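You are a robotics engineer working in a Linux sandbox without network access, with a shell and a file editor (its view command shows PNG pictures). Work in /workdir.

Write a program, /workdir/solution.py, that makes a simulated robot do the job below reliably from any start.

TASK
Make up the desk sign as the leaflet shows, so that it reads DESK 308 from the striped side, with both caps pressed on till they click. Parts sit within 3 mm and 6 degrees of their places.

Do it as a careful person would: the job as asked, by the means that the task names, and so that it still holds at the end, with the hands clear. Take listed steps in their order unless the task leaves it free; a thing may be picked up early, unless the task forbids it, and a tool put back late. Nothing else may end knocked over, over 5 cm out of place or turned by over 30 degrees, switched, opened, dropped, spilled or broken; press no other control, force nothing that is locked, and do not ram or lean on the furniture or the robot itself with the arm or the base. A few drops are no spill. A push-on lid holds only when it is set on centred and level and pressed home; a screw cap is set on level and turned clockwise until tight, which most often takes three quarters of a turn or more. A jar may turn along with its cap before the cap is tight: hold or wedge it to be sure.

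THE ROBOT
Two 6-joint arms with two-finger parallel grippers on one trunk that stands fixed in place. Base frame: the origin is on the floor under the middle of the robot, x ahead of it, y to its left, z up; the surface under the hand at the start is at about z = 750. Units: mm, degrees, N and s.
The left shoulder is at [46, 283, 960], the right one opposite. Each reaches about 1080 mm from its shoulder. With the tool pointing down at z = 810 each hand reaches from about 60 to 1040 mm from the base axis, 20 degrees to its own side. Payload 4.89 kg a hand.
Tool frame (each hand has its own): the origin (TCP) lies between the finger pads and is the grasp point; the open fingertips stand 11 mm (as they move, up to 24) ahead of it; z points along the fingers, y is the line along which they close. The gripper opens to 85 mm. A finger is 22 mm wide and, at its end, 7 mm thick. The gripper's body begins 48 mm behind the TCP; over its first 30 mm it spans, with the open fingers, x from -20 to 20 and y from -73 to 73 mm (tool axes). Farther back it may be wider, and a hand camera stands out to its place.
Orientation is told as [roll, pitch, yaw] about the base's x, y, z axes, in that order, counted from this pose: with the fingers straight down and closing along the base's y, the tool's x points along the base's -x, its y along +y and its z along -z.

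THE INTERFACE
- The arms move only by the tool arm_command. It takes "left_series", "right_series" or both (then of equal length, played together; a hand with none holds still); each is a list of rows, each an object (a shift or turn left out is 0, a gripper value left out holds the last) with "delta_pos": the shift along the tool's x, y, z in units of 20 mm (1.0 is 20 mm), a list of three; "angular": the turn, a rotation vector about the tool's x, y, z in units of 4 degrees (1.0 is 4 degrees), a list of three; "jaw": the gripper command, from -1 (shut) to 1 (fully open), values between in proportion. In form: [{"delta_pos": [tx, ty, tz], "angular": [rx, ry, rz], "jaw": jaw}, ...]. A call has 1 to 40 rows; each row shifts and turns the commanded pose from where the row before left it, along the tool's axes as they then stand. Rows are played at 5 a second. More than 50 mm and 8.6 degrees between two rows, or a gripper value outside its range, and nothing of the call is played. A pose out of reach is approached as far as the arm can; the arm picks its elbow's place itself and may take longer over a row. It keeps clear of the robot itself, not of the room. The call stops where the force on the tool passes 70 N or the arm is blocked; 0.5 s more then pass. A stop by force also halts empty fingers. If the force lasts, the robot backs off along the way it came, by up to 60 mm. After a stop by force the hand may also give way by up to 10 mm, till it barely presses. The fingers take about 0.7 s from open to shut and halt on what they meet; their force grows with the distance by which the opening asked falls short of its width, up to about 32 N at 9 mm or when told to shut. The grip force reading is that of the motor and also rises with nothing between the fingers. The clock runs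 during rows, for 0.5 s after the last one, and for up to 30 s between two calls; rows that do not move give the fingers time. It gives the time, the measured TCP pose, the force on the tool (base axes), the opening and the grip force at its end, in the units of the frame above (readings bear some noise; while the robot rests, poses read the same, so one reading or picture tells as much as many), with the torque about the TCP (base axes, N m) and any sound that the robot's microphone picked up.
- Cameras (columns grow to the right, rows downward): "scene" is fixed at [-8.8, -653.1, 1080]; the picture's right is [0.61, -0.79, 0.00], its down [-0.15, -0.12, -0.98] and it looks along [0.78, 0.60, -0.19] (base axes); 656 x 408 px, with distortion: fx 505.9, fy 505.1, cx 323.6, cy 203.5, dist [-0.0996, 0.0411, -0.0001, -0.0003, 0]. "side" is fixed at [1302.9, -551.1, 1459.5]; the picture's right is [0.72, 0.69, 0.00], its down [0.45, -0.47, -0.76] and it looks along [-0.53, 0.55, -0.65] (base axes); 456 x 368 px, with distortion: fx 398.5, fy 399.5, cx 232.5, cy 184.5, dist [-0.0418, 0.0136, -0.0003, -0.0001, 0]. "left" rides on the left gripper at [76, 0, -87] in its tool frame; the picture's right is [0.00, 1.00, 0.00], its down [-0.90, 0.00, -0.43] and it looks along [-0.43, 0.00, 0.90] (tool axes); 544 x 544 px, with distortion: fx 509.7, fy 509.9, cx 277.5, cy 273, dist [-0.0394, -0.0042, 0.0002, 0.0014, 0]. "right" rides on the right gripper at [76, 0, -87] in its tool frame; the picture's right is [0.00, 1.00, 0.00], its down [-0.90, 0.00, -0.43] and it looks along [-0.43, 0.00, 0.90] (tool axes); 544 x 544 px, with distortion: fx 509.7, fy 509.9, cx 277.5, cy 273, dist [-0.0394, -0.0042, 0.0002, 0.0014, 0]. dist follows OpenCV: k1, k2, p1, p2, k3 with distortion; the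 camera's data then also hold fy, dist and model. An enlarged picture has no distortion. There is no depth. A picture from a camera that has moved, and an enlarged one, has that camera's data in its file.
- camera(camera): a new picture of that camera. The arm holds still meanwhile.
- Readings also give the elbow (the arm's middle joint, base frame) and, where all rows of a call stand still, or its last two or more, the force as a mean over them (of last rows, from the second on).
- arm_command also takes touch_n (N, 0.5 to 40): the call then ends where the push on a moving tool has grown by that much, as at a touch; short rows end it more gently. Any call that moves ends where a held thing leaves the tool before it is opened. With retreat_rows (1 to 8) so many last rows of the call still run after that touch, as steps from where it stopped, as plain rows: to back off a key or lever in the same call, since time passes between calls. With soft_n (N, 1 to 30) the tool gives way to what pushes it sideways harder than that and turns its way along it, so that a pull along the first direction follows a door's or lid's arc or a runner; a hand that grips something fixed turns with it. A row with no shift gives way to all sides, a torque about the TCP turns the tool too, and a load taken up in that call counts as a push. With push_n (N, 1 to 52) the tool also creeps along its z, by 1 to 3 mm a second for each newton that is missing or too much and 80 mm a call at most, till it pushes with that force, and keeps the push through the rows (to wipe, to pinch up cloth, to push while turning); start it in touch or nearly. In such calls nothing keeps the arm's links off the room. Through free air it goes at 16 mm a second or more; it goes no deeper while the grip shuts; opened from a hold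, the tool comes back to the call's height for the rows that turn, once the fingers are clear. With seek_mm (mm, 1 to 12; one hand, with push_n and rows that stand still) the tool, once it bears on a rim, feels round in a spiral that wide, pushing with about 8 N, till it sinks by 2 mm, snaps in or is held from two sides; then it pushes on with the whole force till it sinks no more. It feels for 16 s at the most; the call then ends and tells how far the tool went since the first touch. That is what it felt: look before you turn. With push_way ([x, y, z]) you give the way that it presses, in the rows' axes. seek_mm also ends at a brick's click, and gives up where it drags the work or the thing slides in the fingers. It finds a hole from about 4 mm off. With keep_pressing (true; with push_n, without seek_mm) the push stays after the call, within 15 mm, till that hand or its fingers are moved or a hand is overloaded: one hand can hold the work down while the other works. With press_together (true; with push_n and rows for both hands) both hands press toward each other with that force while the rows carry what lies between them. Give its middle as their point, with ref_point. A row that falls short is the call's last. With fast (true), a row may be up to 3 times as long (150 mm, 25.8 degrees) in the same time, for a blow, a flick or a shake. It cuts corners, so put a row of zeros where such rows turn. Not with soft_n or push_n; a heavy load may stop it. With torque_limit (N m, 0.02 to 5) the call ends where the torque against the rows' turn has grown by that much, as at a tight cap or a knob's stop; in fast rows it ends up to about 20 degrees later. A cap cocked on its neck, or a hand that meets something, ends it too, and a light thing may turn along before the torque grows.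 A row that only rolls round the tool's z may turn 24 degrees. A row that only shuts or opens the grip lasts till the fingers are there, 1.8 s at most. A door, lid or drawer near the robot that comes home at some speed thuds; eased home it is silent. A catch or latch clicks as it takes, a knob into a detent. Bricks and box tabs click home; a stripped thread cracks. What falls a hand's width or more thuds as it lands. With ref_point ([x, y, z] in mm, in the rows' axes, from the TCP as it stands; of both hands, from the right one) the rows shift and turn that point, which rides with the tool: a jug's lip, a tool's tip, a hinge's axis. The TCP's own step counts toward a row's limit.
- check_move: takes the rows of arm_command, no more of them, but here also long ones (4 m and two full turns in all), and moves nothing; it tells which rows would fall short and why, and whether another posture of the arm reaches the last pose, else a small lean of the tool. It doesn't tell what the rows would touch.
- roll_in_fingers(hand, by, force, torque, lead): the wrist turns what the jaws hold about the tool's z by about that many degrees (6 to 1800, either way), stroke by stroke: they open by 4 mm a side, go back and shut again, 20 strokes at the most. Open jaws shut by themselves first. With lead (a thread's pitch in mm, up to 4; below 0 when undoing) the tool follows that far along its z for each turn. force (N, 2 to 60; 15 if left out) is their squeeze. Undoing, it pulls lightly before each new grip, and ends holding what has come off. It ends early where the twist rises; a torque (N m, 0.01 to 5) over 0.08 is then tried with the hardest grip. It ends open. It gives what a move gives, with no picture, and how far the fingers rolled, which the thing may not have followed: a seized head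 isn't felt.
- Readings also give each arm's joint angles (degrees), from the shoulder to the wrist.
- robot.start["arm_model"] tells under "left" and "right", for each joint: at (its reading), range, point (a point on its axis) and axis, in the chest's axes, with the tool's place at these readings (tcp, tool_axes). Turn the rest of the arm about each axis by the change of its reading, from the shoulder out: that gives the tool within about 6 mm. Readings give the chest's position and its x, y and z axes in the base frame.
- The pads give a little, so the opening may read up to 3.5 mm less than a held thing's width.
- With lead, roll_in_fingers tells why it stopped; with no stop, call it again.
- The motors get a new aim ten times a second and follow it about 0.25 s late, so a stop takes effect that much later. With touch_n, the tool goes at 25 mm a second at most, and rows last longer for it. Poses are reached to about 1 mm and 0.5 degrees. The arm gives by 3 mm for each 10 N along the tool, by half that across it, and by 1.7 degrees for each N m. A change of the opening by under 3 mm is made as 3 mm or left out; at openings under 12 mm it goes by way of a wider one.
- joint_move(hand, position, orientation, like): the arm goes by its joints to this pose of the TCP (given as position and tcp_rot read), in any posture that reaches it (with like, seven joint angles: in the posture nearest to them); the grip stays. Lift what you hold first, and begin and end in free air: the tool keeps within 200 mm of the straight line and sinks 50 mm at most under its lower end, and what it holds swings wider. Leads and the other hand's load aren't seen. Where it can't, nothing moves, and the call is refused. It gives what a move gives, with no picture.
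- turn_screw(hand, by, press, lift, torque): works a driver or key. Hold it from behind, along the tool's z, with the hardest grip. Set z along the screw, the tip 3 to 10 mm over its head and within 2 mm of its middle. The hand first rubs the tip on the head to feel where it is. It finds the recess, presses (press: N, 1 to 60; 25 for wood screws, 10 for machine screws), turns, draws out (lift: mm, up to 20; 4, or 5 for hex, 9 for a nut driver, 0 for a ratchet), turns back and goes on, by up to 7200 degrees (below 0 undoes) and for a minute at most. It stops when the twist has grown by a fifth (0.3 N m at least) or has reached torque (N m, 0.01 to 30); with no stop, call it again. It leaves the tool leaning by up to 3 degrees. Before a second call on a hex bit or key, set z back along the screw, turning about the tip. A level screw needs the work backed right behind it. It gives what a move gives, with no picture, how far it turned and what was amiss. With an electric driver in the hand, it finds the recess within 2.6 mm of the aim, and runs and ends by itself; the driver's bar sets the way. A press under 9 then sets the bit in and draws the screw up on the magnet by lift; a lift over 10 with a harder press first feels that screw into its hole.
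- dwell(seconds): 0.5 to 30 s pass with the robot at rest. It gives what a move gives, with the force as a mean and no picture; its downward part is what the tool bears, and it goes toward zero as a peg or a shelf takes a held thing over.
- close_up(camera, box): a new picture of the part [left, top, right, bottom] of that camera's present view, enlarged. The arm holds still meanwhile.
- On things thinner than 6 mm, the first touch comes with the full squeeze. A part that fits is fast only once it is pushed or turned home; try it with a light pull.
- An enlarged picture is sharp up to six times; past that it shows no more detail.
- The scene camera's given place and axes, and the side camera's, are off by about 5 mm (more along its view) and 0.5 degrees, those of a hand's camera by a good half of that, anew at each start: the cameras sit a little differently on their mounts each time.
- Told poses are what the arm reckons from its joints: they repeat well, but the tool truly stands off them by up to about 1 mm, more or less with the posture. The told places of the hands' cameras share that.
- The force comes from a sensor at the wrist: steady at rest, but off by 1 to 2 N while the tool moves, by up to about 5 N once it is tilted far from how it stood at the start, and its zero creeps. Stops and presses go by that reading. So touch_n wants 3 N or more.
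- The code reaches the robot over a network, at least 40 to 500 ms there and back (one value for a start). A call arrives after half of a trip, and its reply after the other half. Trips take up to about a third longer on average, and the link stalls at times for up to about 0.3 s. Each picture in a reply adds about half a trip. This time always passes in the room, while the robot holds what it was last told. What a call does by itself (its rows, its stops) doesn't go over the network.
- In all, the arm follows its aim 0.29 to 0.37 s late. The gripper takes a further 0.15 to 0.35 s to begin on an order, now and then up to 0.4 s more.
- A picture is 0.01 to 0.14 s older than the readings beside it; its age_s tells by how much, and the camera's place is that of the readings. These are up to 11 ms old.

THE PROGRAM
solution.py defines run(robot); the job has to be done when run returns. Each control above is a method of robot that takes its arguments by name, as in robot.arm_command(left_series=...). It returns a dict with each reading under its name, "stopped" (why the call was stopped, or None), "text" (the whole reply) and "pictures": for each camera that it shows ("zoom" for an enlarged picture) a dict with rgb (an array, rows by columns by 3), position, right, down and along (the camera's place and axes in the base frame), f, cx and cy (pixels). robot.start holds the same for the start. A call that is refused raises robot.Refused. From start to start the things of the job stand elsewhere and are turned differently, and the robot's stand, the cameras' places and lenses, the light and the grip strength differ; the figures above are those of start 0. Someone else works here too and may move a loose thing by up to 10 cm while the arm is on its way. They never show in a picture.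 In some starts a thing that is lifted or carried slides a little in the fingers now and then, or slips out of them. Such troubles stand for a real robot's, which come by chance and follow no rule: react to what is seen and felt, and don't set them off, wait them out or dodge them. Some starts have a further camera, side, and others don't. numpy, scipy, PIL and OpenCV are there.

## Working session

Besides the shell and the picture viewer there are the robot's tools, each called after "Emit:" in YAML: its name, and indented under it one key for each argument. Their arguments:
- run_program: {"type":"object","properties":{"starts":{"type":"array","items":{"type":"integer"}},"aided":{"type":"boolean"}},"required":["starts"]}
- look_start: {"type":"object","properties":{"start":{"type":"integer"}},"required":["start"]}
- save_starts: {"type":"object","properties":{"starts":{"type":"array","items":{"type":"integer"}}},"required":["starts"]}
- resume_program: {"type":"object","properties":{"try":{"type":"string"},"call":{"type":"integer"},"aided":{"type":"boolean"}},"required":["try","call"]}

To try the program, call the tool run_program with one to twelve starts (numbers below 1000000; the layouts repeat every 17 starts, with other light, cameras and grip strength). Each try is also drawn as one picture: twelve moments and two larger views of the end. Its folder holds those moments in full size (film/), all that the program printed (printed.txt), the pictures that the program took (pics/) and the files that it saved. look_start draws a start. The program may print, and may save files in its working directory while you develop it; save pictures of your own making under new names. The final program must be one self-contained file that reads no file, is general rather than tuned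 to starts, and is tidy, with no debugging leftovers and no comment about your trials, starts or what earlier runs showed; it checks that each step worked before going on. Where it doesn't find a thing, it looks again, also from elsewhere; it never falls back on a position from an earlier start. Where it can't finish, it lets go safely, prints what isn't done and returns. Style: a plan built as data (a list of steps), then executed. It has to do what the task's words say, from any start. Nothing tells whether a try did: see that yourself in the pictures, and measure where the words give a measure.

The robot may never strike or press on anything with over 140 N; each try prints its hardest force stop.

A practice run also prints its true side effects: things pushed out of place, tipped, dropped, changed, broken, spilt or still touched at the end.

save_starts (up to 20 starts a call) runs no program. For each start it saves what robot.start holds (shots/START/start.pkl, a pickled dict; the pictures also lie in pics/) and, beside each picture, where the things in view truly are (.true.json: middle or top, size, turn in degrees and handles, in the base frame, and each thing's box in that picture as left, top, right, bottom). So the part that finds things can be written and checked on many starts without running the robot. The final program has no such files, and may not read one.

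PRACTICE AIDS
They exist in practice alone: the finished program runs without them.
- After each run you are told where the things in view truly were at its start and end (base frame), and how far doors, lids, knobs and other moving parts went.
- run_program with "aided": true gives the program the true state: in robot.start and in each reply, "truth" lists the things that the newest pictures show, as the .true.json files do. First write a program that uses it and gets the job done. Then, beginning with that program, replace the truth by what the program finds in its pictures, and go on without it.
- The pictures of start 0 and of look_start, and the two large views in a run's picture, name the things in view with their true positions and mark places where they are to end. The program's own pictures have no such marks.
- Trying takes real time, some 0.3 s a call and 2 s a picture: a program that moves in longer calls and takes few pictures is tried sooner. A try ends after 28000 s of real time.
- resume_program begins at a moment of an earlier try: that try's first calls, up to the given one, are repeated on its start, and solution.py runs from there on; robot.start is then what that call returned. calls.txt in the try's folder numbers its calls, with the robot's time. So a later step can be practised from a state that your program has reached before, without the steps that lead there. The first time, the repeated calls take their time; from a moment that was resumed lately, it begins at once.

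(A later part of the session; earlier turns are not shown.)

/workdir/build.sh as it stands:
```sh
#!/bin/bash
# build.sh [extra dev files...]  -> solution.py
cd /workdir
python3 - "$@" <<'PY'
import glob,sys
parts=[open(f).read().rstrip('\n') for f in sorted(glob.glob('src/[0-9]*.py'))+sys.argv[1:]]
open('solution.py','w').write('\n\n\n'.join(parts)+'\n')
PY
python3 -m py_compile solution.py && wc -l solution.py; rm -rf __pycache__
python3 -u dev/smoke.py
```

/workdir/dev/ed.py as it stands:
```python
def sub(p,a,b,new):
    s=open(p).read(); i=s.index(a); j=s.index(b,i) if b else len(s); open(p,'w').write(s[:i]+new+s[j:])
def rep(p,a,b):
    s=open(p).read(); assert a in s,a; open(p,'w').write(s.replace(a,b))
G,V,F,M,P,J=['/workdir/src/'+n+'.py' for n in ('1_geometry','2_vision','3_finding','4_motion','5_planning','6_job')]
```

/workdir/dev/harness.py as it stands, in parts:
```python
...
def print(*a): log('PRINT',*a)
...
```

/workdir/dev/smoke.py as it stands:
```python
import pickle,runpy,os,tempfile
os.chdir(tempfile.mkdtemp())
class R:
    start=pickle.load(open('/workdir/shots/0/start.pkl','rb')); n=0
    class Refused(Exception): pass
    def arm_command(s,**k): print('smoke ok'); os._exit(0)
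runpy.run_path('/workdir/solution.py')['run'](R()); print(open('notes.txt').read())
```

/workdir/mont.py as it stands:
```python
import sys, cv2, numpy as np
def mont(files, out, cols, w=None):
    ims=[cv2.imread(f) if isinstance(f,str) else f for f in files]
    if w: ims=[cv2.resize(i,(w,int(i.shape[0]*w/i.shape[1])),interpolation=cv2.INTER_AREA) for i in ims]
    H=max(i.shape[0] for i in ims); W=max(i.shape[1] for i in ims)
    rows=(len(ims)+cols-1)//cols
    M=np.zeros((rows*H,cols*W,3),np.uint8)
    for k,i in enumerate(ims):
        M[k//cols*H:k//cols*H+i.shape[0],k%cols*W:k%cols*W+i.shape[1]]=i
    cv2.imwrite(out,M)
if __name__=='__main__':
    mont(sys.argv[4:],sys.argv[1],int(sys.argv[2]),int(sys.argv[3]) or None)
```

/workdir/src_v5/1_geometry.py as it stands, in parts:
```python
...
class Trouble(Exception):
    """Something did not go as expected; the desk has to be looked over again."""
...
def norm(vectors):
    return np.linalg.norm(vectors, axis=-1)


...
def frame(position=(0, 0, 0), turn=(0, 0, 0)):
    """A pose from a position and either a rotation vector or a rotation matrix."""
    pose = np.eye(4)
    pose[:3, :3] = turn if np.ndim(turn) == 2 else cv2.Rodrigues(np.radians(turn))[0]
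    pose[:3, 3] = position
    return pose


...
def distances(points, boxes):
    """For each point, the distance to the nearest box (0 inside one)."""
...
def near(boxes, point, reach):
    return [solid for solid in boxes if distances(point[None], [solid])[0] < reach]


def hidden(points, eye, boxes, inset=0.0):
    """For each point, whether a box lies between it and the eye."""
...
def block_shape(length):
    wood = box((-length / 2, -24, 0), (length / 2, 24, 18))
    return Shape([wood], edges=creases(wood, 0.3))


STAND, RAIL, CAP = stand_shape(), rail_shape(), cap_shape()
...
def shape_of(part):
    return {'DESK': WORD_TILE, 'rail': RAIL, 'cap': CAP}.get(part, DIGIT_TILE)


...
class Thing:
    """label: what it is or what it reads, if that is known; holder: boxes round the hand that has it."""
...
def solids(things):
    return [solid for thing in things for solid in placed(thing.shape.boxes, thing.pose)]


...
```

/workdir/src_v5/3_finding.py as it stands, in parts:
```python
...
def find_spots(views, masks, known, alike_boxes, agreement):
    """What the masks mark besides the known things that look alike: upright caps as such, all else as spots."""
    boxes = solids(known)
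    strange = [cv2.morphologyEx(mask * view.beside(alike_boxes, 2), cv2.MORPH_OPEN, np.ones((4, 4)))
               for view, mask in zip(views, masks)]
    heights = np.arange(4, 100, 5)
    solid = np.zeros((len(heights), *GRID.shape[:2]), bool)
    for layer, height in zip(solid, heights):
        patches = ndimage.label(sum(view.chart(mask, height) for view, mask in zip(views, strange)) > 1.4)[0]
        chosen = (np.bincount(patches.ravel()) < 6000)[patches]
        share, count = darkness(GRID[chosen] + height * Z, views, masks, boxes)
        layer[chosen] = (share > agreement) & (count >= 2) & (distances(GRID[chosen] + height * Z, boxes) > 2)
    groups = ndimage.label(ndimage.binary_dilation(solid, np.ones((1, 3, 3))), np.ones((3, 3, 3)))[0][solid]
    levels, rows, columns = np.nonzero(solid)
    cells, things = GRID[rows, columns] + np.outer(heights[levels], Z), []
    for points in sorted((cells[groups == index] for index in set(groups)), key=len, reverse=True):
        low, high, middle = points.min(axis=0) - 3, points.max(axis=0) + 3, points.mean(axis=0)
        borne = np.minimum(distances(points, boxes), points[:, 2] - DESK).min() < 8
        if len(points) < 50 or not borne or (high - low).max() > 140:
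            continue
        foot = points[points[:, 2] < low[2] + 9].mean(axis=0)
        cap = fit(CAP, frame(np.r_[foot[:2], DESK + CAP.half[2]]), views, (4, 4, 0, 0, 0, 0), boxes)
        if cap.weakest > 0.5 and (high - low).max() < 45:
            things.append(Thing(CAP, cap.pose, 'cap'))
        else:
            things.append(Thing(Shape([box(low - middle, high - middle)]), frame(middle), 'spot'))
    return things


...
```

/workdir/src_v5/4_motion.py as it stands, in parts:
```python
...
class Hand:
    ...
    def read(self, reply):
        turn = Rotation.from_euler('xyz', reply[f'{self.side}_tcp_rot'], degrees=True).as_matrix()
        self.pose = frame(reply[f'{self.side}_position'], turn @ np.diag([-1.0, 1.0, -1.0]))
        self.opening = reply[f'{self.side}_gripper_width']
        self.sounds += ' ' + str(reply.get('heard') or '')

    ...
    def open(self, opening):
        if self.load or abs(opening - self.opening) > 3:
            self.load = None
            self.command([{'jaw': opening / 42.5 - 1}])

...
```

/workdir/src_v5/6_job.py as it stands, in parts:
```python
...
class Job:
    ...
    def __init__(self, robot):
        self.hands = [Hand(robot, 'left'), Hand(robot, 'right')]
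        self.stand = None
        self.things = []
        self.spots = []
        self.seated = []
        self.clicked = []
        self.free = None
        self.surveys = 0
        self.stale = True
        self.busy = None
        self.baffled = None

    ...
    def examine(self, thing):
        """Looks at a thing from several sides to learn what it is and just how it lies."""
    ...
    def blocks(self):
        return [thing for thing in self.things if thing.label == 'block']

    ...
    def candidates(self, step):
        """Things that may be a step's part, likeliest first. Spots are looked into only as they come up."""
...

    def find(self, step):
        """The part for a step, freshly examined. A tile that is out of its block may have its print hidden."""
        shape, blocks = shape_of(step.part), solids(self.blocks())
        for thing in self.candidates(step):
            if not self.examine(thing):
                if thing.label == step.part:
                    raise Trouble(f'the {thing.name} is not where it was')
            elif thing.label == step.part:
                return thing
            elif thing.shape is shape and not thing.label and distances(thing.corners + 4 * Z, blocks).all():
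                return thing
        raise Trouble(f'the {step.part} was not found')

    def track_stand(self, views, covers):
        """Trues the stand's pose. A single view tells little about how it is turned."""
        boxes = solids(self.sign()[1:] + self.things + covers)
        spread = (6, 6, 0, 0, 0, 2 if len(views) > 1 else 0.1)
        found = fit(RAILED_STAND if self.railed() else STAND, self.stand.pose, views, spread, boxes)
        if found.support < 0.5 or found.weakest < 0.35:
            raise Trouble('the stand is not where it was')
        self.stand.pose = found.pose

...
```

View /workdir/runs/031_start112/film.png

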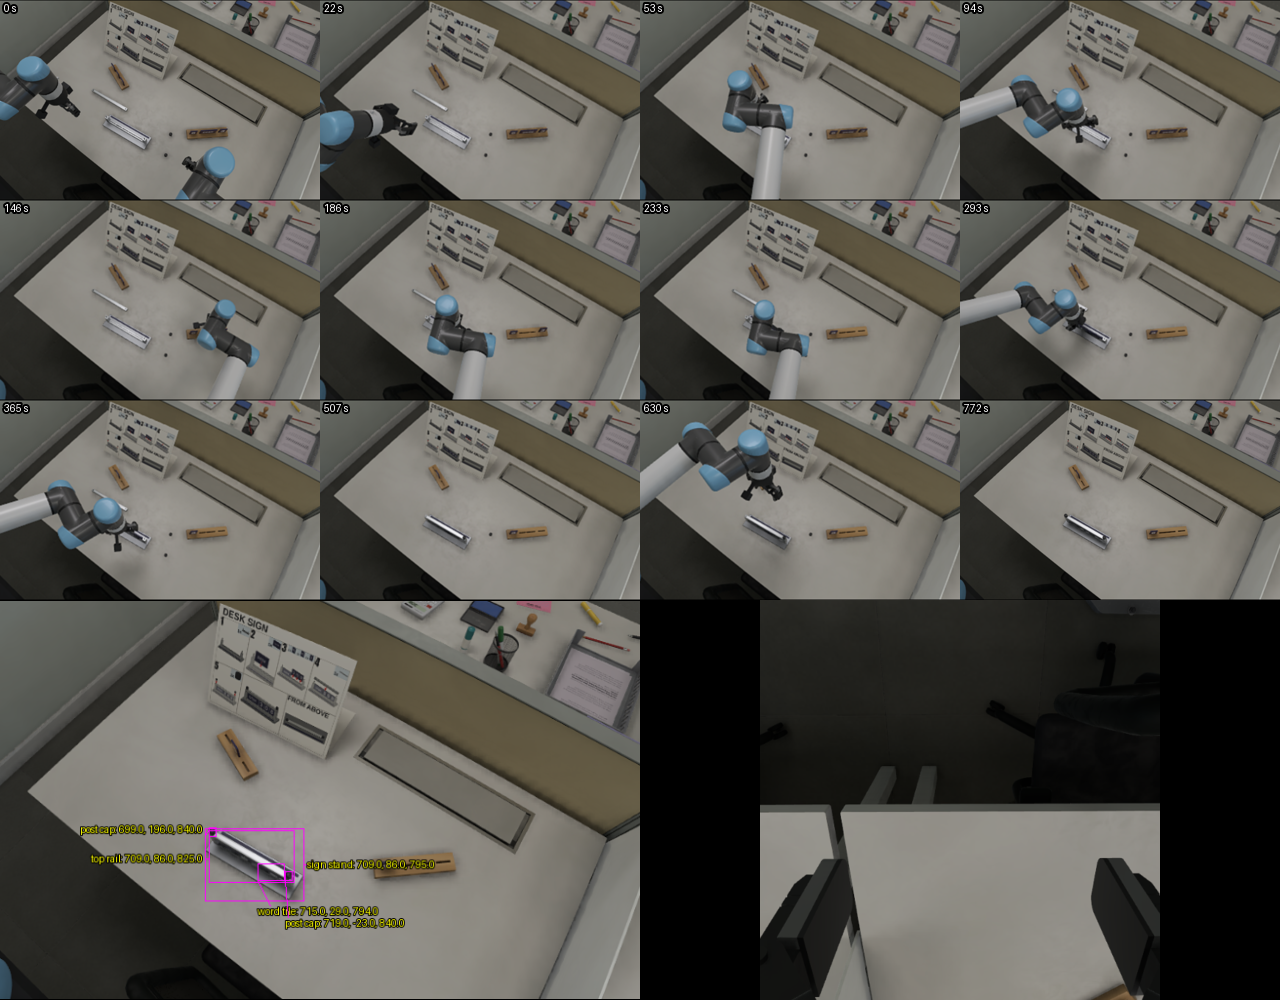

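View /workdir/runs/031_start104/film.png

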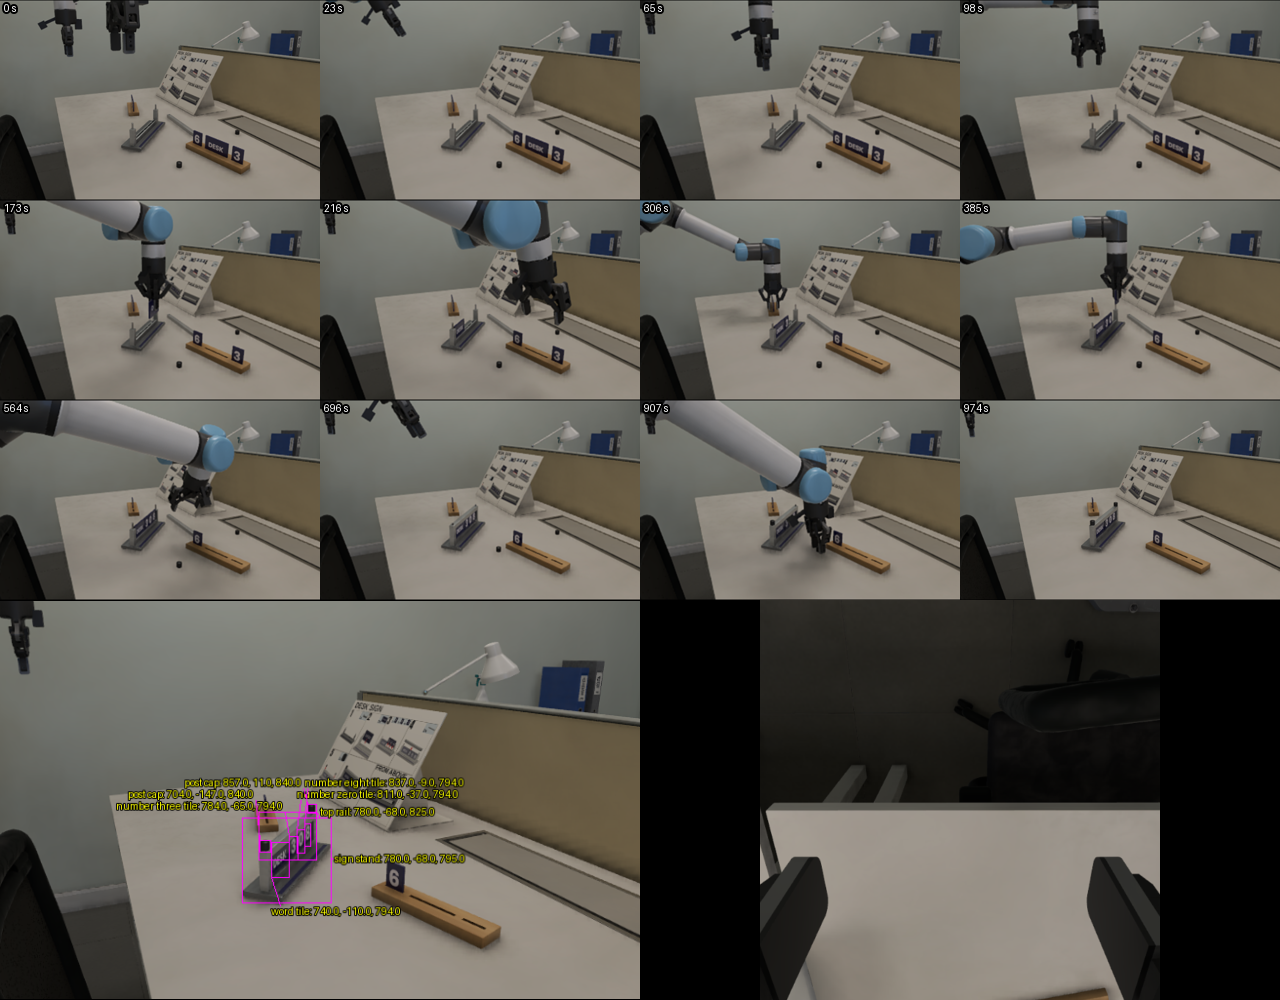

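```bash
cd /workdir && ls runs/031_start112/pics | grep png | tr '\n' ' ' | cut -c1-3000; echo; grep close_up runs/031_start112/calls.txt | awk '{printf "%d:%s/%s ", NR,$1,$2}' | cut -c900-3000
```

```text
000_left.png 000_right.png 000_scene.png 000_side.png 004_zoom.png 006_zoom.png 009_zoom.png 011_zoom.png 014_zoom.png 016_zoom.png 019_zoom.png 023_zoom.png 025_zoom.png 027_zoom.png 030_zoom.png 032_zoom.png 035_zoom.png 037_zoom.png 040_zoom.png 042_zoom.png 045_zoom.png 047_zoom.png 050_zoom.png 052_zoom.png 057_zoom.png 059_zoom.png 062_zoom.png 064_zoom.png 067_zoom.png 069_zoom.png 073_zoom.png 076_zoom.png 078_zoom.png 082_zoom.png 087_zoom.png 092_zoom.png 114_zoom.png 116_zoom.png 119_zoom.png 121_zoom.png 123_zoom.png 127_zoom.png 131_zoom.png 136_zoom.png 147_zoom.png 149_zoom.png 153_zoom.png 155_zoom.png 157_zoom.png 160_zoom.png 165_zoom.png 169_zoom.png 179_zoom.png 182_zoom.png 184_zoom.png 186_zoom.png 188_zoom.png 191_zoom.png 196_zoom.png 200_zoom.png 212_zoom.png 215_zoom.png 217_zoom.png 219_zoom.png 221_zoom.png 224_zoom.png 229_zoom.png 233_zoom.png 245_zoom.png 247_zoom.png 251_zoom.png 253_zoom.png 255_zoom.png 259_zoom.png 264_zoom.png 268_zoom.png 278_zoom.png 280_zoom.png 292_zoom.png 294_zoom.png 296_zoom.png 298_zoom.png 301_zoom.png 303_zoom.png 305_zoom.png 307_zoom.png 309_zoom.png 311_zoom.png 313_zoom.png 317_zoom.png 319_zoom.png 322_zoom.png 324_zoom.png 326_zoom.png 328_zoom.png 330_zoom.png 334_zoom.png 336_zoom.png 339_zoom.png 341_zoom.png 343_zoom.png 347_zoom.png 349_zoom.png 351_zoom.png 353_zoom.png 355_zoom.png 357_zoom.png 359_zoom.png 362_zoom.png 364_zoom.png 366_zoom.png 368_zoom.png 370_zoom.png 373_zoom.png 375_zoom.png 378_zoom.png 380_zoom.png 384_zoom.png 386_zoom.png 388_zoom.png 391_zoom.png 395_zoom.png 399_zoom.png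 409_zoom.png 411_zoom.png 

6:254/516.3 77:256/520.0 78:258/523.8 79:260/535.8 80:262/538.6 81:264/540.8 82:266/542.9 83:268/545.5 84:270/547.7 85:272/549.9 86:276/559.7 87:278/562.5 88:280/564.7 89:282/566.9 90:284/569.4 91:286/571.6 92:288/573.8 93:291/598.8 94:293/602.0 95:296/611.8 96:298/614.4 97:300/617.0 98:303/630.6 99:305/633.4 100:307/635.5 101:309/637.7 102:311/640.4 103:313/642.6 104:315/644.8 105:318/652.9 106:320/655.7 107:322/657.9 108:324/660.0 109:326/662.6 110:328/664.8 111:330/667.0 112:333/688.7 113:335/691.9 114:338/701.7 115:340/704.3 116:342/706.9 117:345/711.4 118:349/718.5 119:353/726.9 120:362/743.5 121:364/746.6 
```

```bash
cd /workdir && cat dev/lib.py dev/showfit.py; cat dev/harness.py
```

```text
import glob,json,pickle,sys,os
sys.path.insert(0,'/workdir')
from mont import mont
for f in sorted(glob.glob('/workdir/src/[0-9]*.py')): exec(compile(open(f).read(),f,'exec'),globals())
np.set_printoptions(suppress=True,precision=2,linewidth=200)
def loadpic(path):
    j=json.load(open(path[:-4]+'.json')); j['rgb']=cv2.imread(path)[...,::-1]; return j
def draw(view,fits):
    im=np.ascontiguousarray(view.rgb[...,::-1]).astype(np.uint8)
    for f in fits:
        for t in f.traces:
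            if t.view is view:
                for a,h in zip(view.project(apply(f.pose,t.points)),t.hits(f.pose)): cv2.circle(im,tuple(int(round(c*16)) for c in a),14,(0,255,0) if h else (0,0,255),-1,cv2.LINE_AA,4)
    return im
def ps(p): return f"{p[:3,3].round(2)} {Rotation.from_matrix(p[:3,:3]).as_euler('ZYX',degrees=True).round(2)}"
def load_survey(s):
    d=pickle.load(open(sorted(glob.glob(f'/workdir/runs/*_start{s}/survey.pkl'))[-1],'rb'))
    M={'left':np.eye(4),'right':np.eye(4)}; T={}
    vs=[]
    for v in d['views']:
        w=View(v['pic'],M[v['side']],placed(gripper_boxes(v['opening']),v['pose'])); w.side=v['side']; vs.append(w)
        for t in (v['truth'] or [])+d['truth']: T[(t['name'],tuple(t['centre']))]=t
    return vs,M,list(T.values())
NAMES={'word tile':'DESK','number three tile':'3','number zero tile':'0','number eight tile':'8','number five tile':'5','number six tile':'6','top rail':'rail','post cap':'cap'}
def truth_things(T):
    th=[]
    for t in T:
        P=frame(t['centre'],t['yaw']*Z)
        if t['name'] in NAMES: th.append(Thing(shape_of(NAMES[t['name']]),shifted(P,-.25*Z*(t['name']=='post cap')),NAMES[t['name']]))
        if t['name']=='sign stand': th.append(Thing(STAND,shifted(P,-45*Z),'stand'))
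        if t['name']=='word tile': th.append(Thing(list(BLOCK_SLOTS)[0],shifted(P,-34*Z),'block'))
        if t['name']=='number zero tile': th.append(Thing(list(BLOCK_SLOTS)[1],P@frame((-55,0,-34)),'block'))
    return th
def fake_hands(s=0):
    class R: pass
    r=R(); r.start=pickle.load(open(f'/workdir/shots/{s}/start.pkl','rb'))
    return [Hand(r,'left'),Hand(r,'right')]
def lean(p): return round(np.degrees(np.arccos(min(1,-p[2,2]))))
SH={'STAND':STAND,'RAIL':RAIL,'CAP':CAP,'WORD':WORD_TILE,'DIGIT':DIGIT_TILE}
class Run:
    def __init__(s,name):
        s.dir=sorted(glob.glob(f'/workdir/runs/*{name}'))[-1]; s.d=pickle.load(open(s.dir+'/dump.pkl','rb'))
        fs=sorted(glob.glob(s.dir+'/pics/*zoom.png') or glob.glob(s.dir.replace('runs','keep')+'/*zoom.png'),key=lambda f:int(os.path.basename(f).split('_')[0])); s.meta={v['n']:(v,f) for v,f in zip(s.d['views'],fs)}; s.M=s.d['mounts']
    def view(s,n):
        v,f=s.meta[n]; w=View({**v['pic'],'rgb':cv2.imread(f)[...,::-1]},s.M[v['side']],placed(gripper_boxes(v['opening']),v['pose'])); w.n=n; w.side=v['side']; w.tool=v['pose']; w.load=v['load']; return w
    def args(s,i):
        n,p,vs,sp,b=s.d['fits'][i]; return SH[n],p,[s.view(k) for k in vs],sp,[Box(*x) for x in b]
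def surveys(name):
    r=Run(name); return [[r.view(n) for n in g] for g in sorted(set(tuple(f[2]) for f in r.d['fits'] if len(f[2])>=12))]
def truth_log(name):
    import re; out=[]; n=0
    for l in open(sorted(glob.glob(f'/workdir/runs/*{name}'))[-1]+'/log.txt'):
        if m:=re.match(r'\s+#(\d+)',l): n=int(m[1])
        if m:=re.match(r'\s+TRUE (.*) \((.*)\) (\S+) (\S+)',l): out.append((n,m[1],np.array(eval(m[2])),eval(m[3]),eval(m[4])))
    return out
def fake_leaflet(s,T):
    t=[(t['centre'],t['yaw']) for t in T if 'leaf' in t['name']]
    c,y=t[0] if t else {2:((1152,246,883),-90),10:((1146,330,883),-85),16:((1135,340,883),-88)}[s]
    return Thing(Shape([box((-232,-6,-150),(232,150,152))]),frame(c,y*Z)@frame(-30*Y,-25*X),'leaflet')
def examines(name):
    """(label, position, view numbers, fit numbers, result line, truth of loose things at the time)"""
    import re; out=[]; cur=None; T={}
    for l in open(sorted(glob.glob(f'/workdir/runs/*{name}'))[-1]+'/log.txt'):
        if m:=re.match(r'\s+TRUE (.*) \((.*)\) (\S+) (\S+)',l): T.setdefault(m[1],[]).append((np.array(eval(m[2])),eval(m[3]),eval(m[4])))
        if m:=re.match(r'>> examine <(\w*) (\w*) \[([^\]]*)\]',l): cur=dict(label=m[2],pos=np.array(m[3].split(),float),views=[],fits=[])
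        elif cur and (m:=re.match(r'\s+#(\d+) PIC',l)): cur['views'].append(int(m[1]))
        elif cur and (m:=re.match(r'\s+fit(\d+)',l)): cur['fits'].append(int(m[1]))
        elif cur and l.startswith('<< examine'):
            cur['res']=re.sub(r'\s+',' ',l[11:]); c=[(norm(t[0]-cur['pos']),k,t) for k,v in T.items() if 'tile' in k or 'cap' in k or 'rail' in k for t in v[-(2 if 'cap' in k else 1):]]
            cur['true']=min(c,key=lambda x:x[0]); out.append(cur); cur=None
    return out
from lib import *
ims=[]
for a in sys.argv[1:]:
    r,ii=a.split(':'); r=Run(r)
    for i in ii.split(','):
        if i[0]=='p': ims.append(draw(r.view(int(i[1:])),[])); continue
        A=r.args(int(i)); f=fit(*A); print(ps(f.pose),round(f.support,2),round(f.weakest,2),[round(t.hits(f.pose).mean(),2) for t in f.traces])
        ims+=[draw(v,[f]) for v in A[2]]
mont(ims,'/workdir/pics/m1.png',min(len(ims),3 if len(ims) in (3,5,6,9) else 4),440)
# ---- dev harness (not part of the final program) ----
import warnings; warnings.filterwarnings('ignore',message='Gimbal')
import sys, time, pickle, traceback, os
np.set_printoptions(suppress=True, precision=1, linewidth=200)
_LOG=open('log.txt','w',buffering=1)
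def log(*a): _LOG.write(' '.join(map(str,a))+'\n')
def print(*a): log('PRINT',*a)
def ps(p): return f"{p[:3,3].round(1)}{Rotation.from_matrix(p[:3,:3]).as_euler('ZYX',degrees=True).round(1)}"
_S=dict(n=0,truth={},job=None,views=[],clock=0,notes=[])
def note(*a):
    log('NOTE',*a); _S['notes'].append(f"{_S['clock']:.0f}s "+' '.join(map(str,a)))
class Proxy:
    def __init__(s,r): s.r=r; s.start=r.start; s.Refused=r.Refused
    def tr(s,r):
        T=r.get('truth') or []
        for t in T:
            k=(tuple(t['centre']),t.get('yaw'),t.get('tilt'))
            old=_S['truth'].setdefault(t['name'],[])
            if k not in old[-2:]:
                old.append(k); log('      TRUE',t['name'],*k)
    def arm_command(s,**k):
        _S['n']+=1
        r=s.r.arm_command(**k); side='left' if 'left_series' in k else 'right'; rows=k[side+'_series']; _S['clock']=r['clock']; _S['text']=r['text']
        o={a:b for a,b in k.items() if 'series' not in a and a!='push_way'}
        log(f"    #{_S['n']} t{r['clock']} {side[0]} n{len(rows)}",o or '',rows[0].get('jaw',''),r[side+'_position'],r[side+'_tcp_rot'],'F',r[side+'_wrist_force'],'w',r[side+'_gripper_width'],r[side+'_grip_force'],(r['stopped'] or '')[:70],r.get('heard') or '')
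        if r.get('heard') and r['heard']!='snap': note('heard',r['heard'])
        s.tr(r); return r
    def close_up(s,**k):
        _S['n']+=1
        r=s.r.close_up(**k); _S['pic']=r['pictures']['zoom']; s.tr(r); return r
    def __getattr__(s,n): return getattr(s.r,n)
_look=Hand.look
def look(self,*a,**k):
    v=_look(self,*a,**k); v.n=_S['n']; log(f"    #{v.n} PIC {self.side} f{v.focal:.0f}")
    _S['views'].append(dict(n=v.n,side=self.side,pic={a:b for a,b in _S['pic'].items() if a!='rgb'},pose=self.pose,opening=self.opening,load=None if not self.load else (self.load.label,self.load.pose)))
    return v
Hand.look=look
_names={STAND:'STAND',RAIL:'RAIL',CAP:'CAP',WORD_TILE:'WORD',DIGIT_TILE:'DIGIT'}
_fit=fit; _S['fits']=[]
def fit(shape,pose,views,spread,boxes=()):
    f=_fit(shape,pose,views,spread,boxes); d=inverse(pose)@f.pose
    log(f"   fit{len(_S['fits'])}",_names.get(shape,'BLOCK'),[v.n for v in views][:4],ps(f.pose),'d',d[:3,3],turn_of(d),f'sup {f.support:.2f} {f.weakest:.2f} n',sum(len(t.points) for t in f.traces))
    _S['fits'].append((_names.get(shape,'BLOCK'),pose,[v.n for v in views],spread,[tuple(b) for b in boxes]))
    return f
def _show(a):
    if isinstance(a,Thing): return f'<{_names.get(a.shape,"")} {a.label} {ps(a.pose)}>'
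    if isinstance(a,Step): return a.name
    if isinstance(a,Hand): return a.side
    if isinstance(a,Move): return f'move({a.hand.side} grip {ps(a.grip)} to {a.end is not None and ps(a.end)})'
    if isinstance(a,np.ndarray) and a.shape==(4,4): return ps(a)
    if isinstance(a,(bool,np.bool_,float,int)): return str(a)
    return ''
def _wrap(name):
    f=getattr(Job,name)
    def g(self,*a,**k):
        _S['job']=self; log('>>',name,*map(_show,a)); t=time.process_time()
        try: r=f(self,*a,**k)
        except TROUBLES as e:
            if not hasattr(e,'seen'): e.seen=1; note('TROUBLE in',name,e if isinstance(e,Trouble) else 'NUMERIC '+traceback.format_exc())
            raise
        log('<<',name,_show(r),*(map(_show,a) if name=='examine' else ()),f'cpu {time.process_time()-t:.1f}')
        if name=='survey':
            for t in self.things: log('   thing',_show(t),t.shape.half)
            for h in self.hands: log('   mount',h.mount[:3,3],turn_of(h.mount))
        if name in ('set_down','hand_over','drag'): note(name)
        return r
    setattr(Job,name,g)
for _n in ('survey','examine','pick','insert','sits','press','set_down','advance','unload','regauge','inspect','lower','show','hand_over','drag','grasp'):
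    if hasattr(Job,_n): _wrap(_n)
_run=run
def run(robot):
    try: _run(Proxy(robot))
    except Exception: note('CRASH',traceback.format_exc())
    j=_S['job']
    pickle.dump(dict(views=_S['views'],fits=_S['fits'],mounts={h.side:h.mount for h in j.hands}),open('dump.pkl','wb'))
    open('notes.txt','w').write('\n'.join(_S['notes']+[f"END {_S['clock']}s undone {len(j.undone())}"])+'\n')
```

```bash
cd /workdir && mkdir -p keep/031_start112 && cp runs/031_start112/pics/* keep/031_start112/ && cd dev && python3 - <<'E'
from lib import *
d='/workdir/keep/031_start112/'
ims=[cv2.imread(d+f'{n}_zoom.png') for n in (292,294,296,339,341,343,384,386,388)]
mont(ims,'/workdir/pics/m1.png',3,400)
E
```

```text
(no output)
```

View /workdir/pics/m1.png

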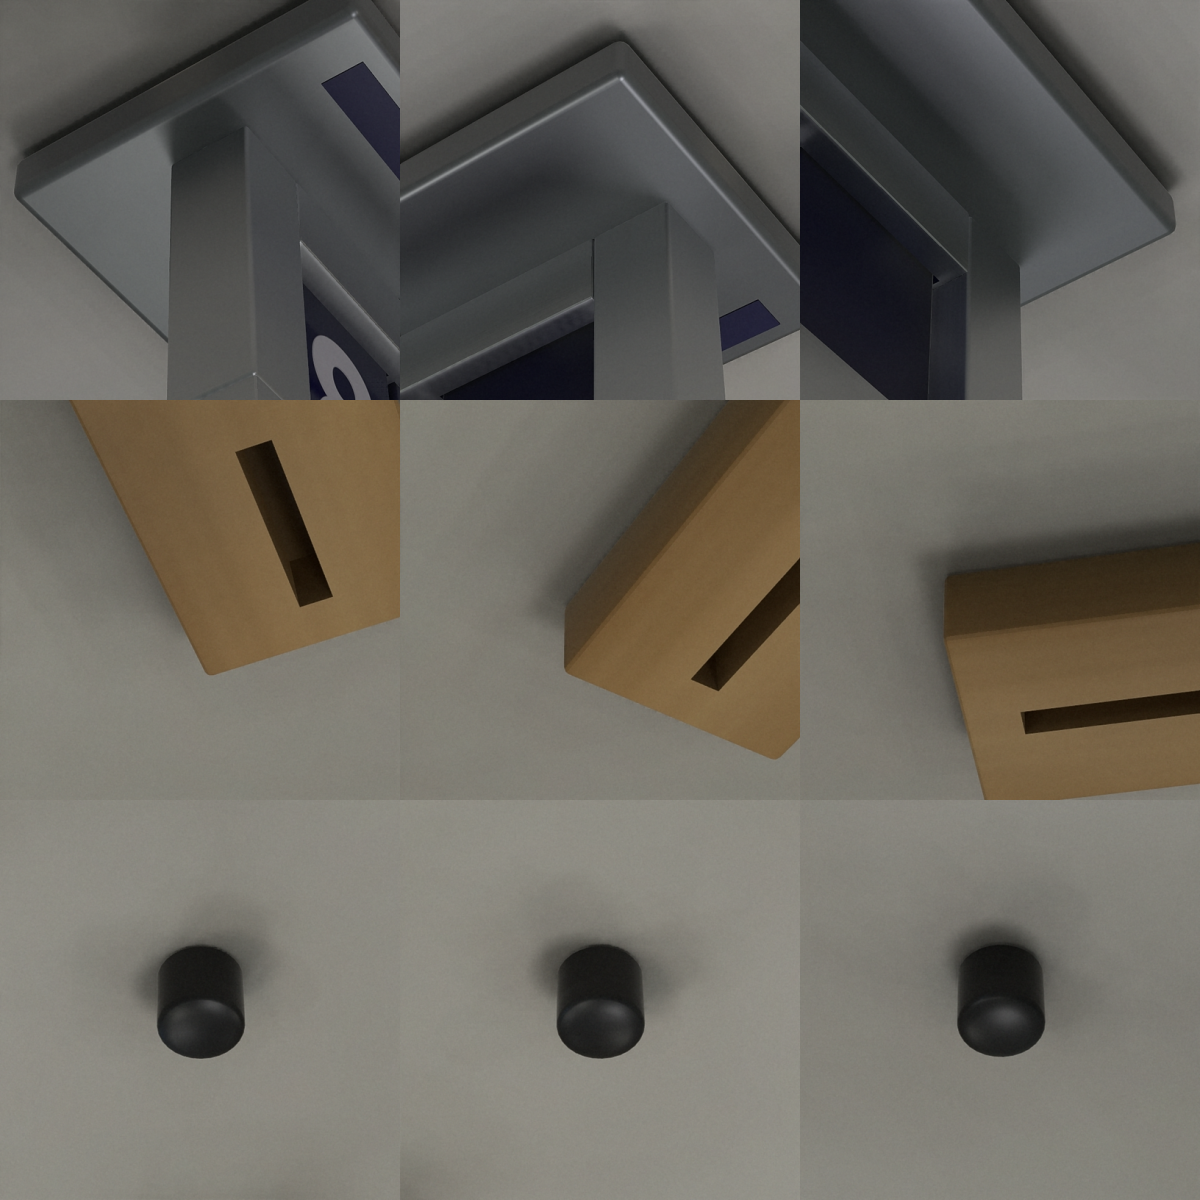

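```bash
cd /workdir/dev && cat > t40.py <<'E'
from lib import *
import re
tot=0
for d in sorted(glob.glob('/workdir/runs/0[23]*_start*')):
    if not os.path.exists(d+'/log.txt') or d.split('/')[-1][:3]<'020': continue
    L=open(d+'/log.txt').read().split('\n')
    caps=[np.array(eval(m[1])) for l in L if (m:=re.match(r'\s+TRUE post cap \((.*)\) ',l))]
    if not caps: continue
    stand=None; blocks=[]
    for l in L:
        if m:=re.match(r'\s+TRUE sign stand \((.*)\) (\S+)',l): stand=Thing(STAND,frame(np.array(eval(m[1]))-45*Z,float(m[2])*Z))
        if l.startswith('<< survey'): tot+=1; blocks=[]
        if m:=re.match(r'\s+thing < block \[([^\]]*)\]\[([^\]]*)\]> \[\s*(\d+)',l):
            blocks.append(Thing(block_shape(2*int(m[3])),frame(np.array(m[1].split(),float),float(m[2].split()[0])*Z)))
        if m:=re.match(r'\s+thing <CAP cap \[([^\]]*)\]',l):
            p=np.array(m[1].split(),float); e=min(norm(p-c) for c in caps)
            g=distances(p[None],solids(blocks+[stand]))[0]
            if e>8 or g<15: print(d[-12:],p,'to true cap %.0f'%e,'to solids %.1f'%g)
print(tot,'surveys')
E
python3 t40.py
```

```text
/020_start27 [693.9 195.6 757.8] to true cap 82 to solids 0.0
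/020_start27 [1237.  -444.6  757.8] to true cap 532 to solids 246.1
/021_start29 [1189.1 -447.9  757.8] to true cap 358 to solids 390.5
/021_start32 [ 939.9 -191.   757.8] to true cap 91 to solids 0.0
/022_start31 [780.3 215.6 757.8] to true cap 348 to solids 0.0
/022_start32 [ 762.1 -259.9  757.8] to true cap 1 to solids 12.2
/022_start33 [1237.3 -544.9  757.8] to true cap 456 to solids 399.3
/022_start33 [ 564.3 -127.4  757.8] to true cap 1 to solids 14.8
/024_start61 [691.8 190.6 757.8] to true cap 83 to solids 0.0
/026_start73 [698.5 180.9 757.8] to true cap 435 to solids 0.0
/026_start73 [684.9 197.2 757.8] to true cap 456 to solids 0.0
/026_start74 [ 811.2 -372.4  757.8] to true cap 35 to solids 0.0
/026_start75 [784.4 238.2 757.8] to true cap 194 to solids 0.0
/026_start75 [781.2 240.1 757.8] to true cap 195 to solids 0.0
/026_start75 [765.9 246.7 757.8] to true cap 196 to solids 0.0
/026_start75 [783.9 240.1 757.8] to true cap 196 to solids 0.0
/026_start75 [781.5 239.6 757.8] to true cap 195 to solids 0.0
/026_start75 [791.5 233.3 757.8] to true cap 192 to solids 0.0
/026_start75 [785.8 237.4 757.8] to true cap 194 to solids 0.0
/026_start75 [788.4 236.2 757.8] to true cap 194 to solids 0.0
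/026_start75 [783.9 239.  757.8] to true cap 195 to solids 0.0
/026_start78 [690.4 192.6 757.8] to true cap 83 to solids 0.0
/026_start78 [ 981.8 -344.1  757.8] to true cap 284 to solids 0.0
/027_start81 [1188.7 -546.1  757.8] to true cap 480 to solids 306.6
371 surveys
```

```bash
cd /workdir/dev && python3 - <<'E'
from ed import *
rep(F,"        if cap.weakest > 0.5 and (high - low).max() < 45:\n","        if cap.weakest > 0.5 and (high - low).max() < 45 and not near(boxes, cap.pose[:3, 3], 4):\n")
rep(J,"""        self.spots = []
        self.seated""","""        self.spots = []
        self.blanks = []
        self.seated""")
sub(J,"    def find(self, step):","    def track_stand",'''    def miss(self, thing):
        """A part is not at its place: it has been moved, unless that place has been mistaken for one before."""
        if not near(self.blanks, thing.position, 15):
            self.blanks += solids([thing])
            raise Trouble(f'the {thing.name} is not where it was')

    def find(self, step):
        """The part for a step, freshly examined. A tile that is out of its block may have its print hidden."""
        shape, blocks = shape_of(step.part), solids(self.blocks())
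        for thing in self.candidates(step):
            if not self.examine(thing):
                if thing.label == step.part:
                    self.miss(thing)
            elif thing.label == step.part:
                return thing
            elif thing.shape is shape and not thing.label and distances(thing.corners + 4 * Z, blocks).all():
                return thing
        raise Trouble(f'the {step.part} was not found')

''')
E
cd /workdir && ./build.sh dev/harness.py
```

```text
1934 solution.py
smoke ok
```

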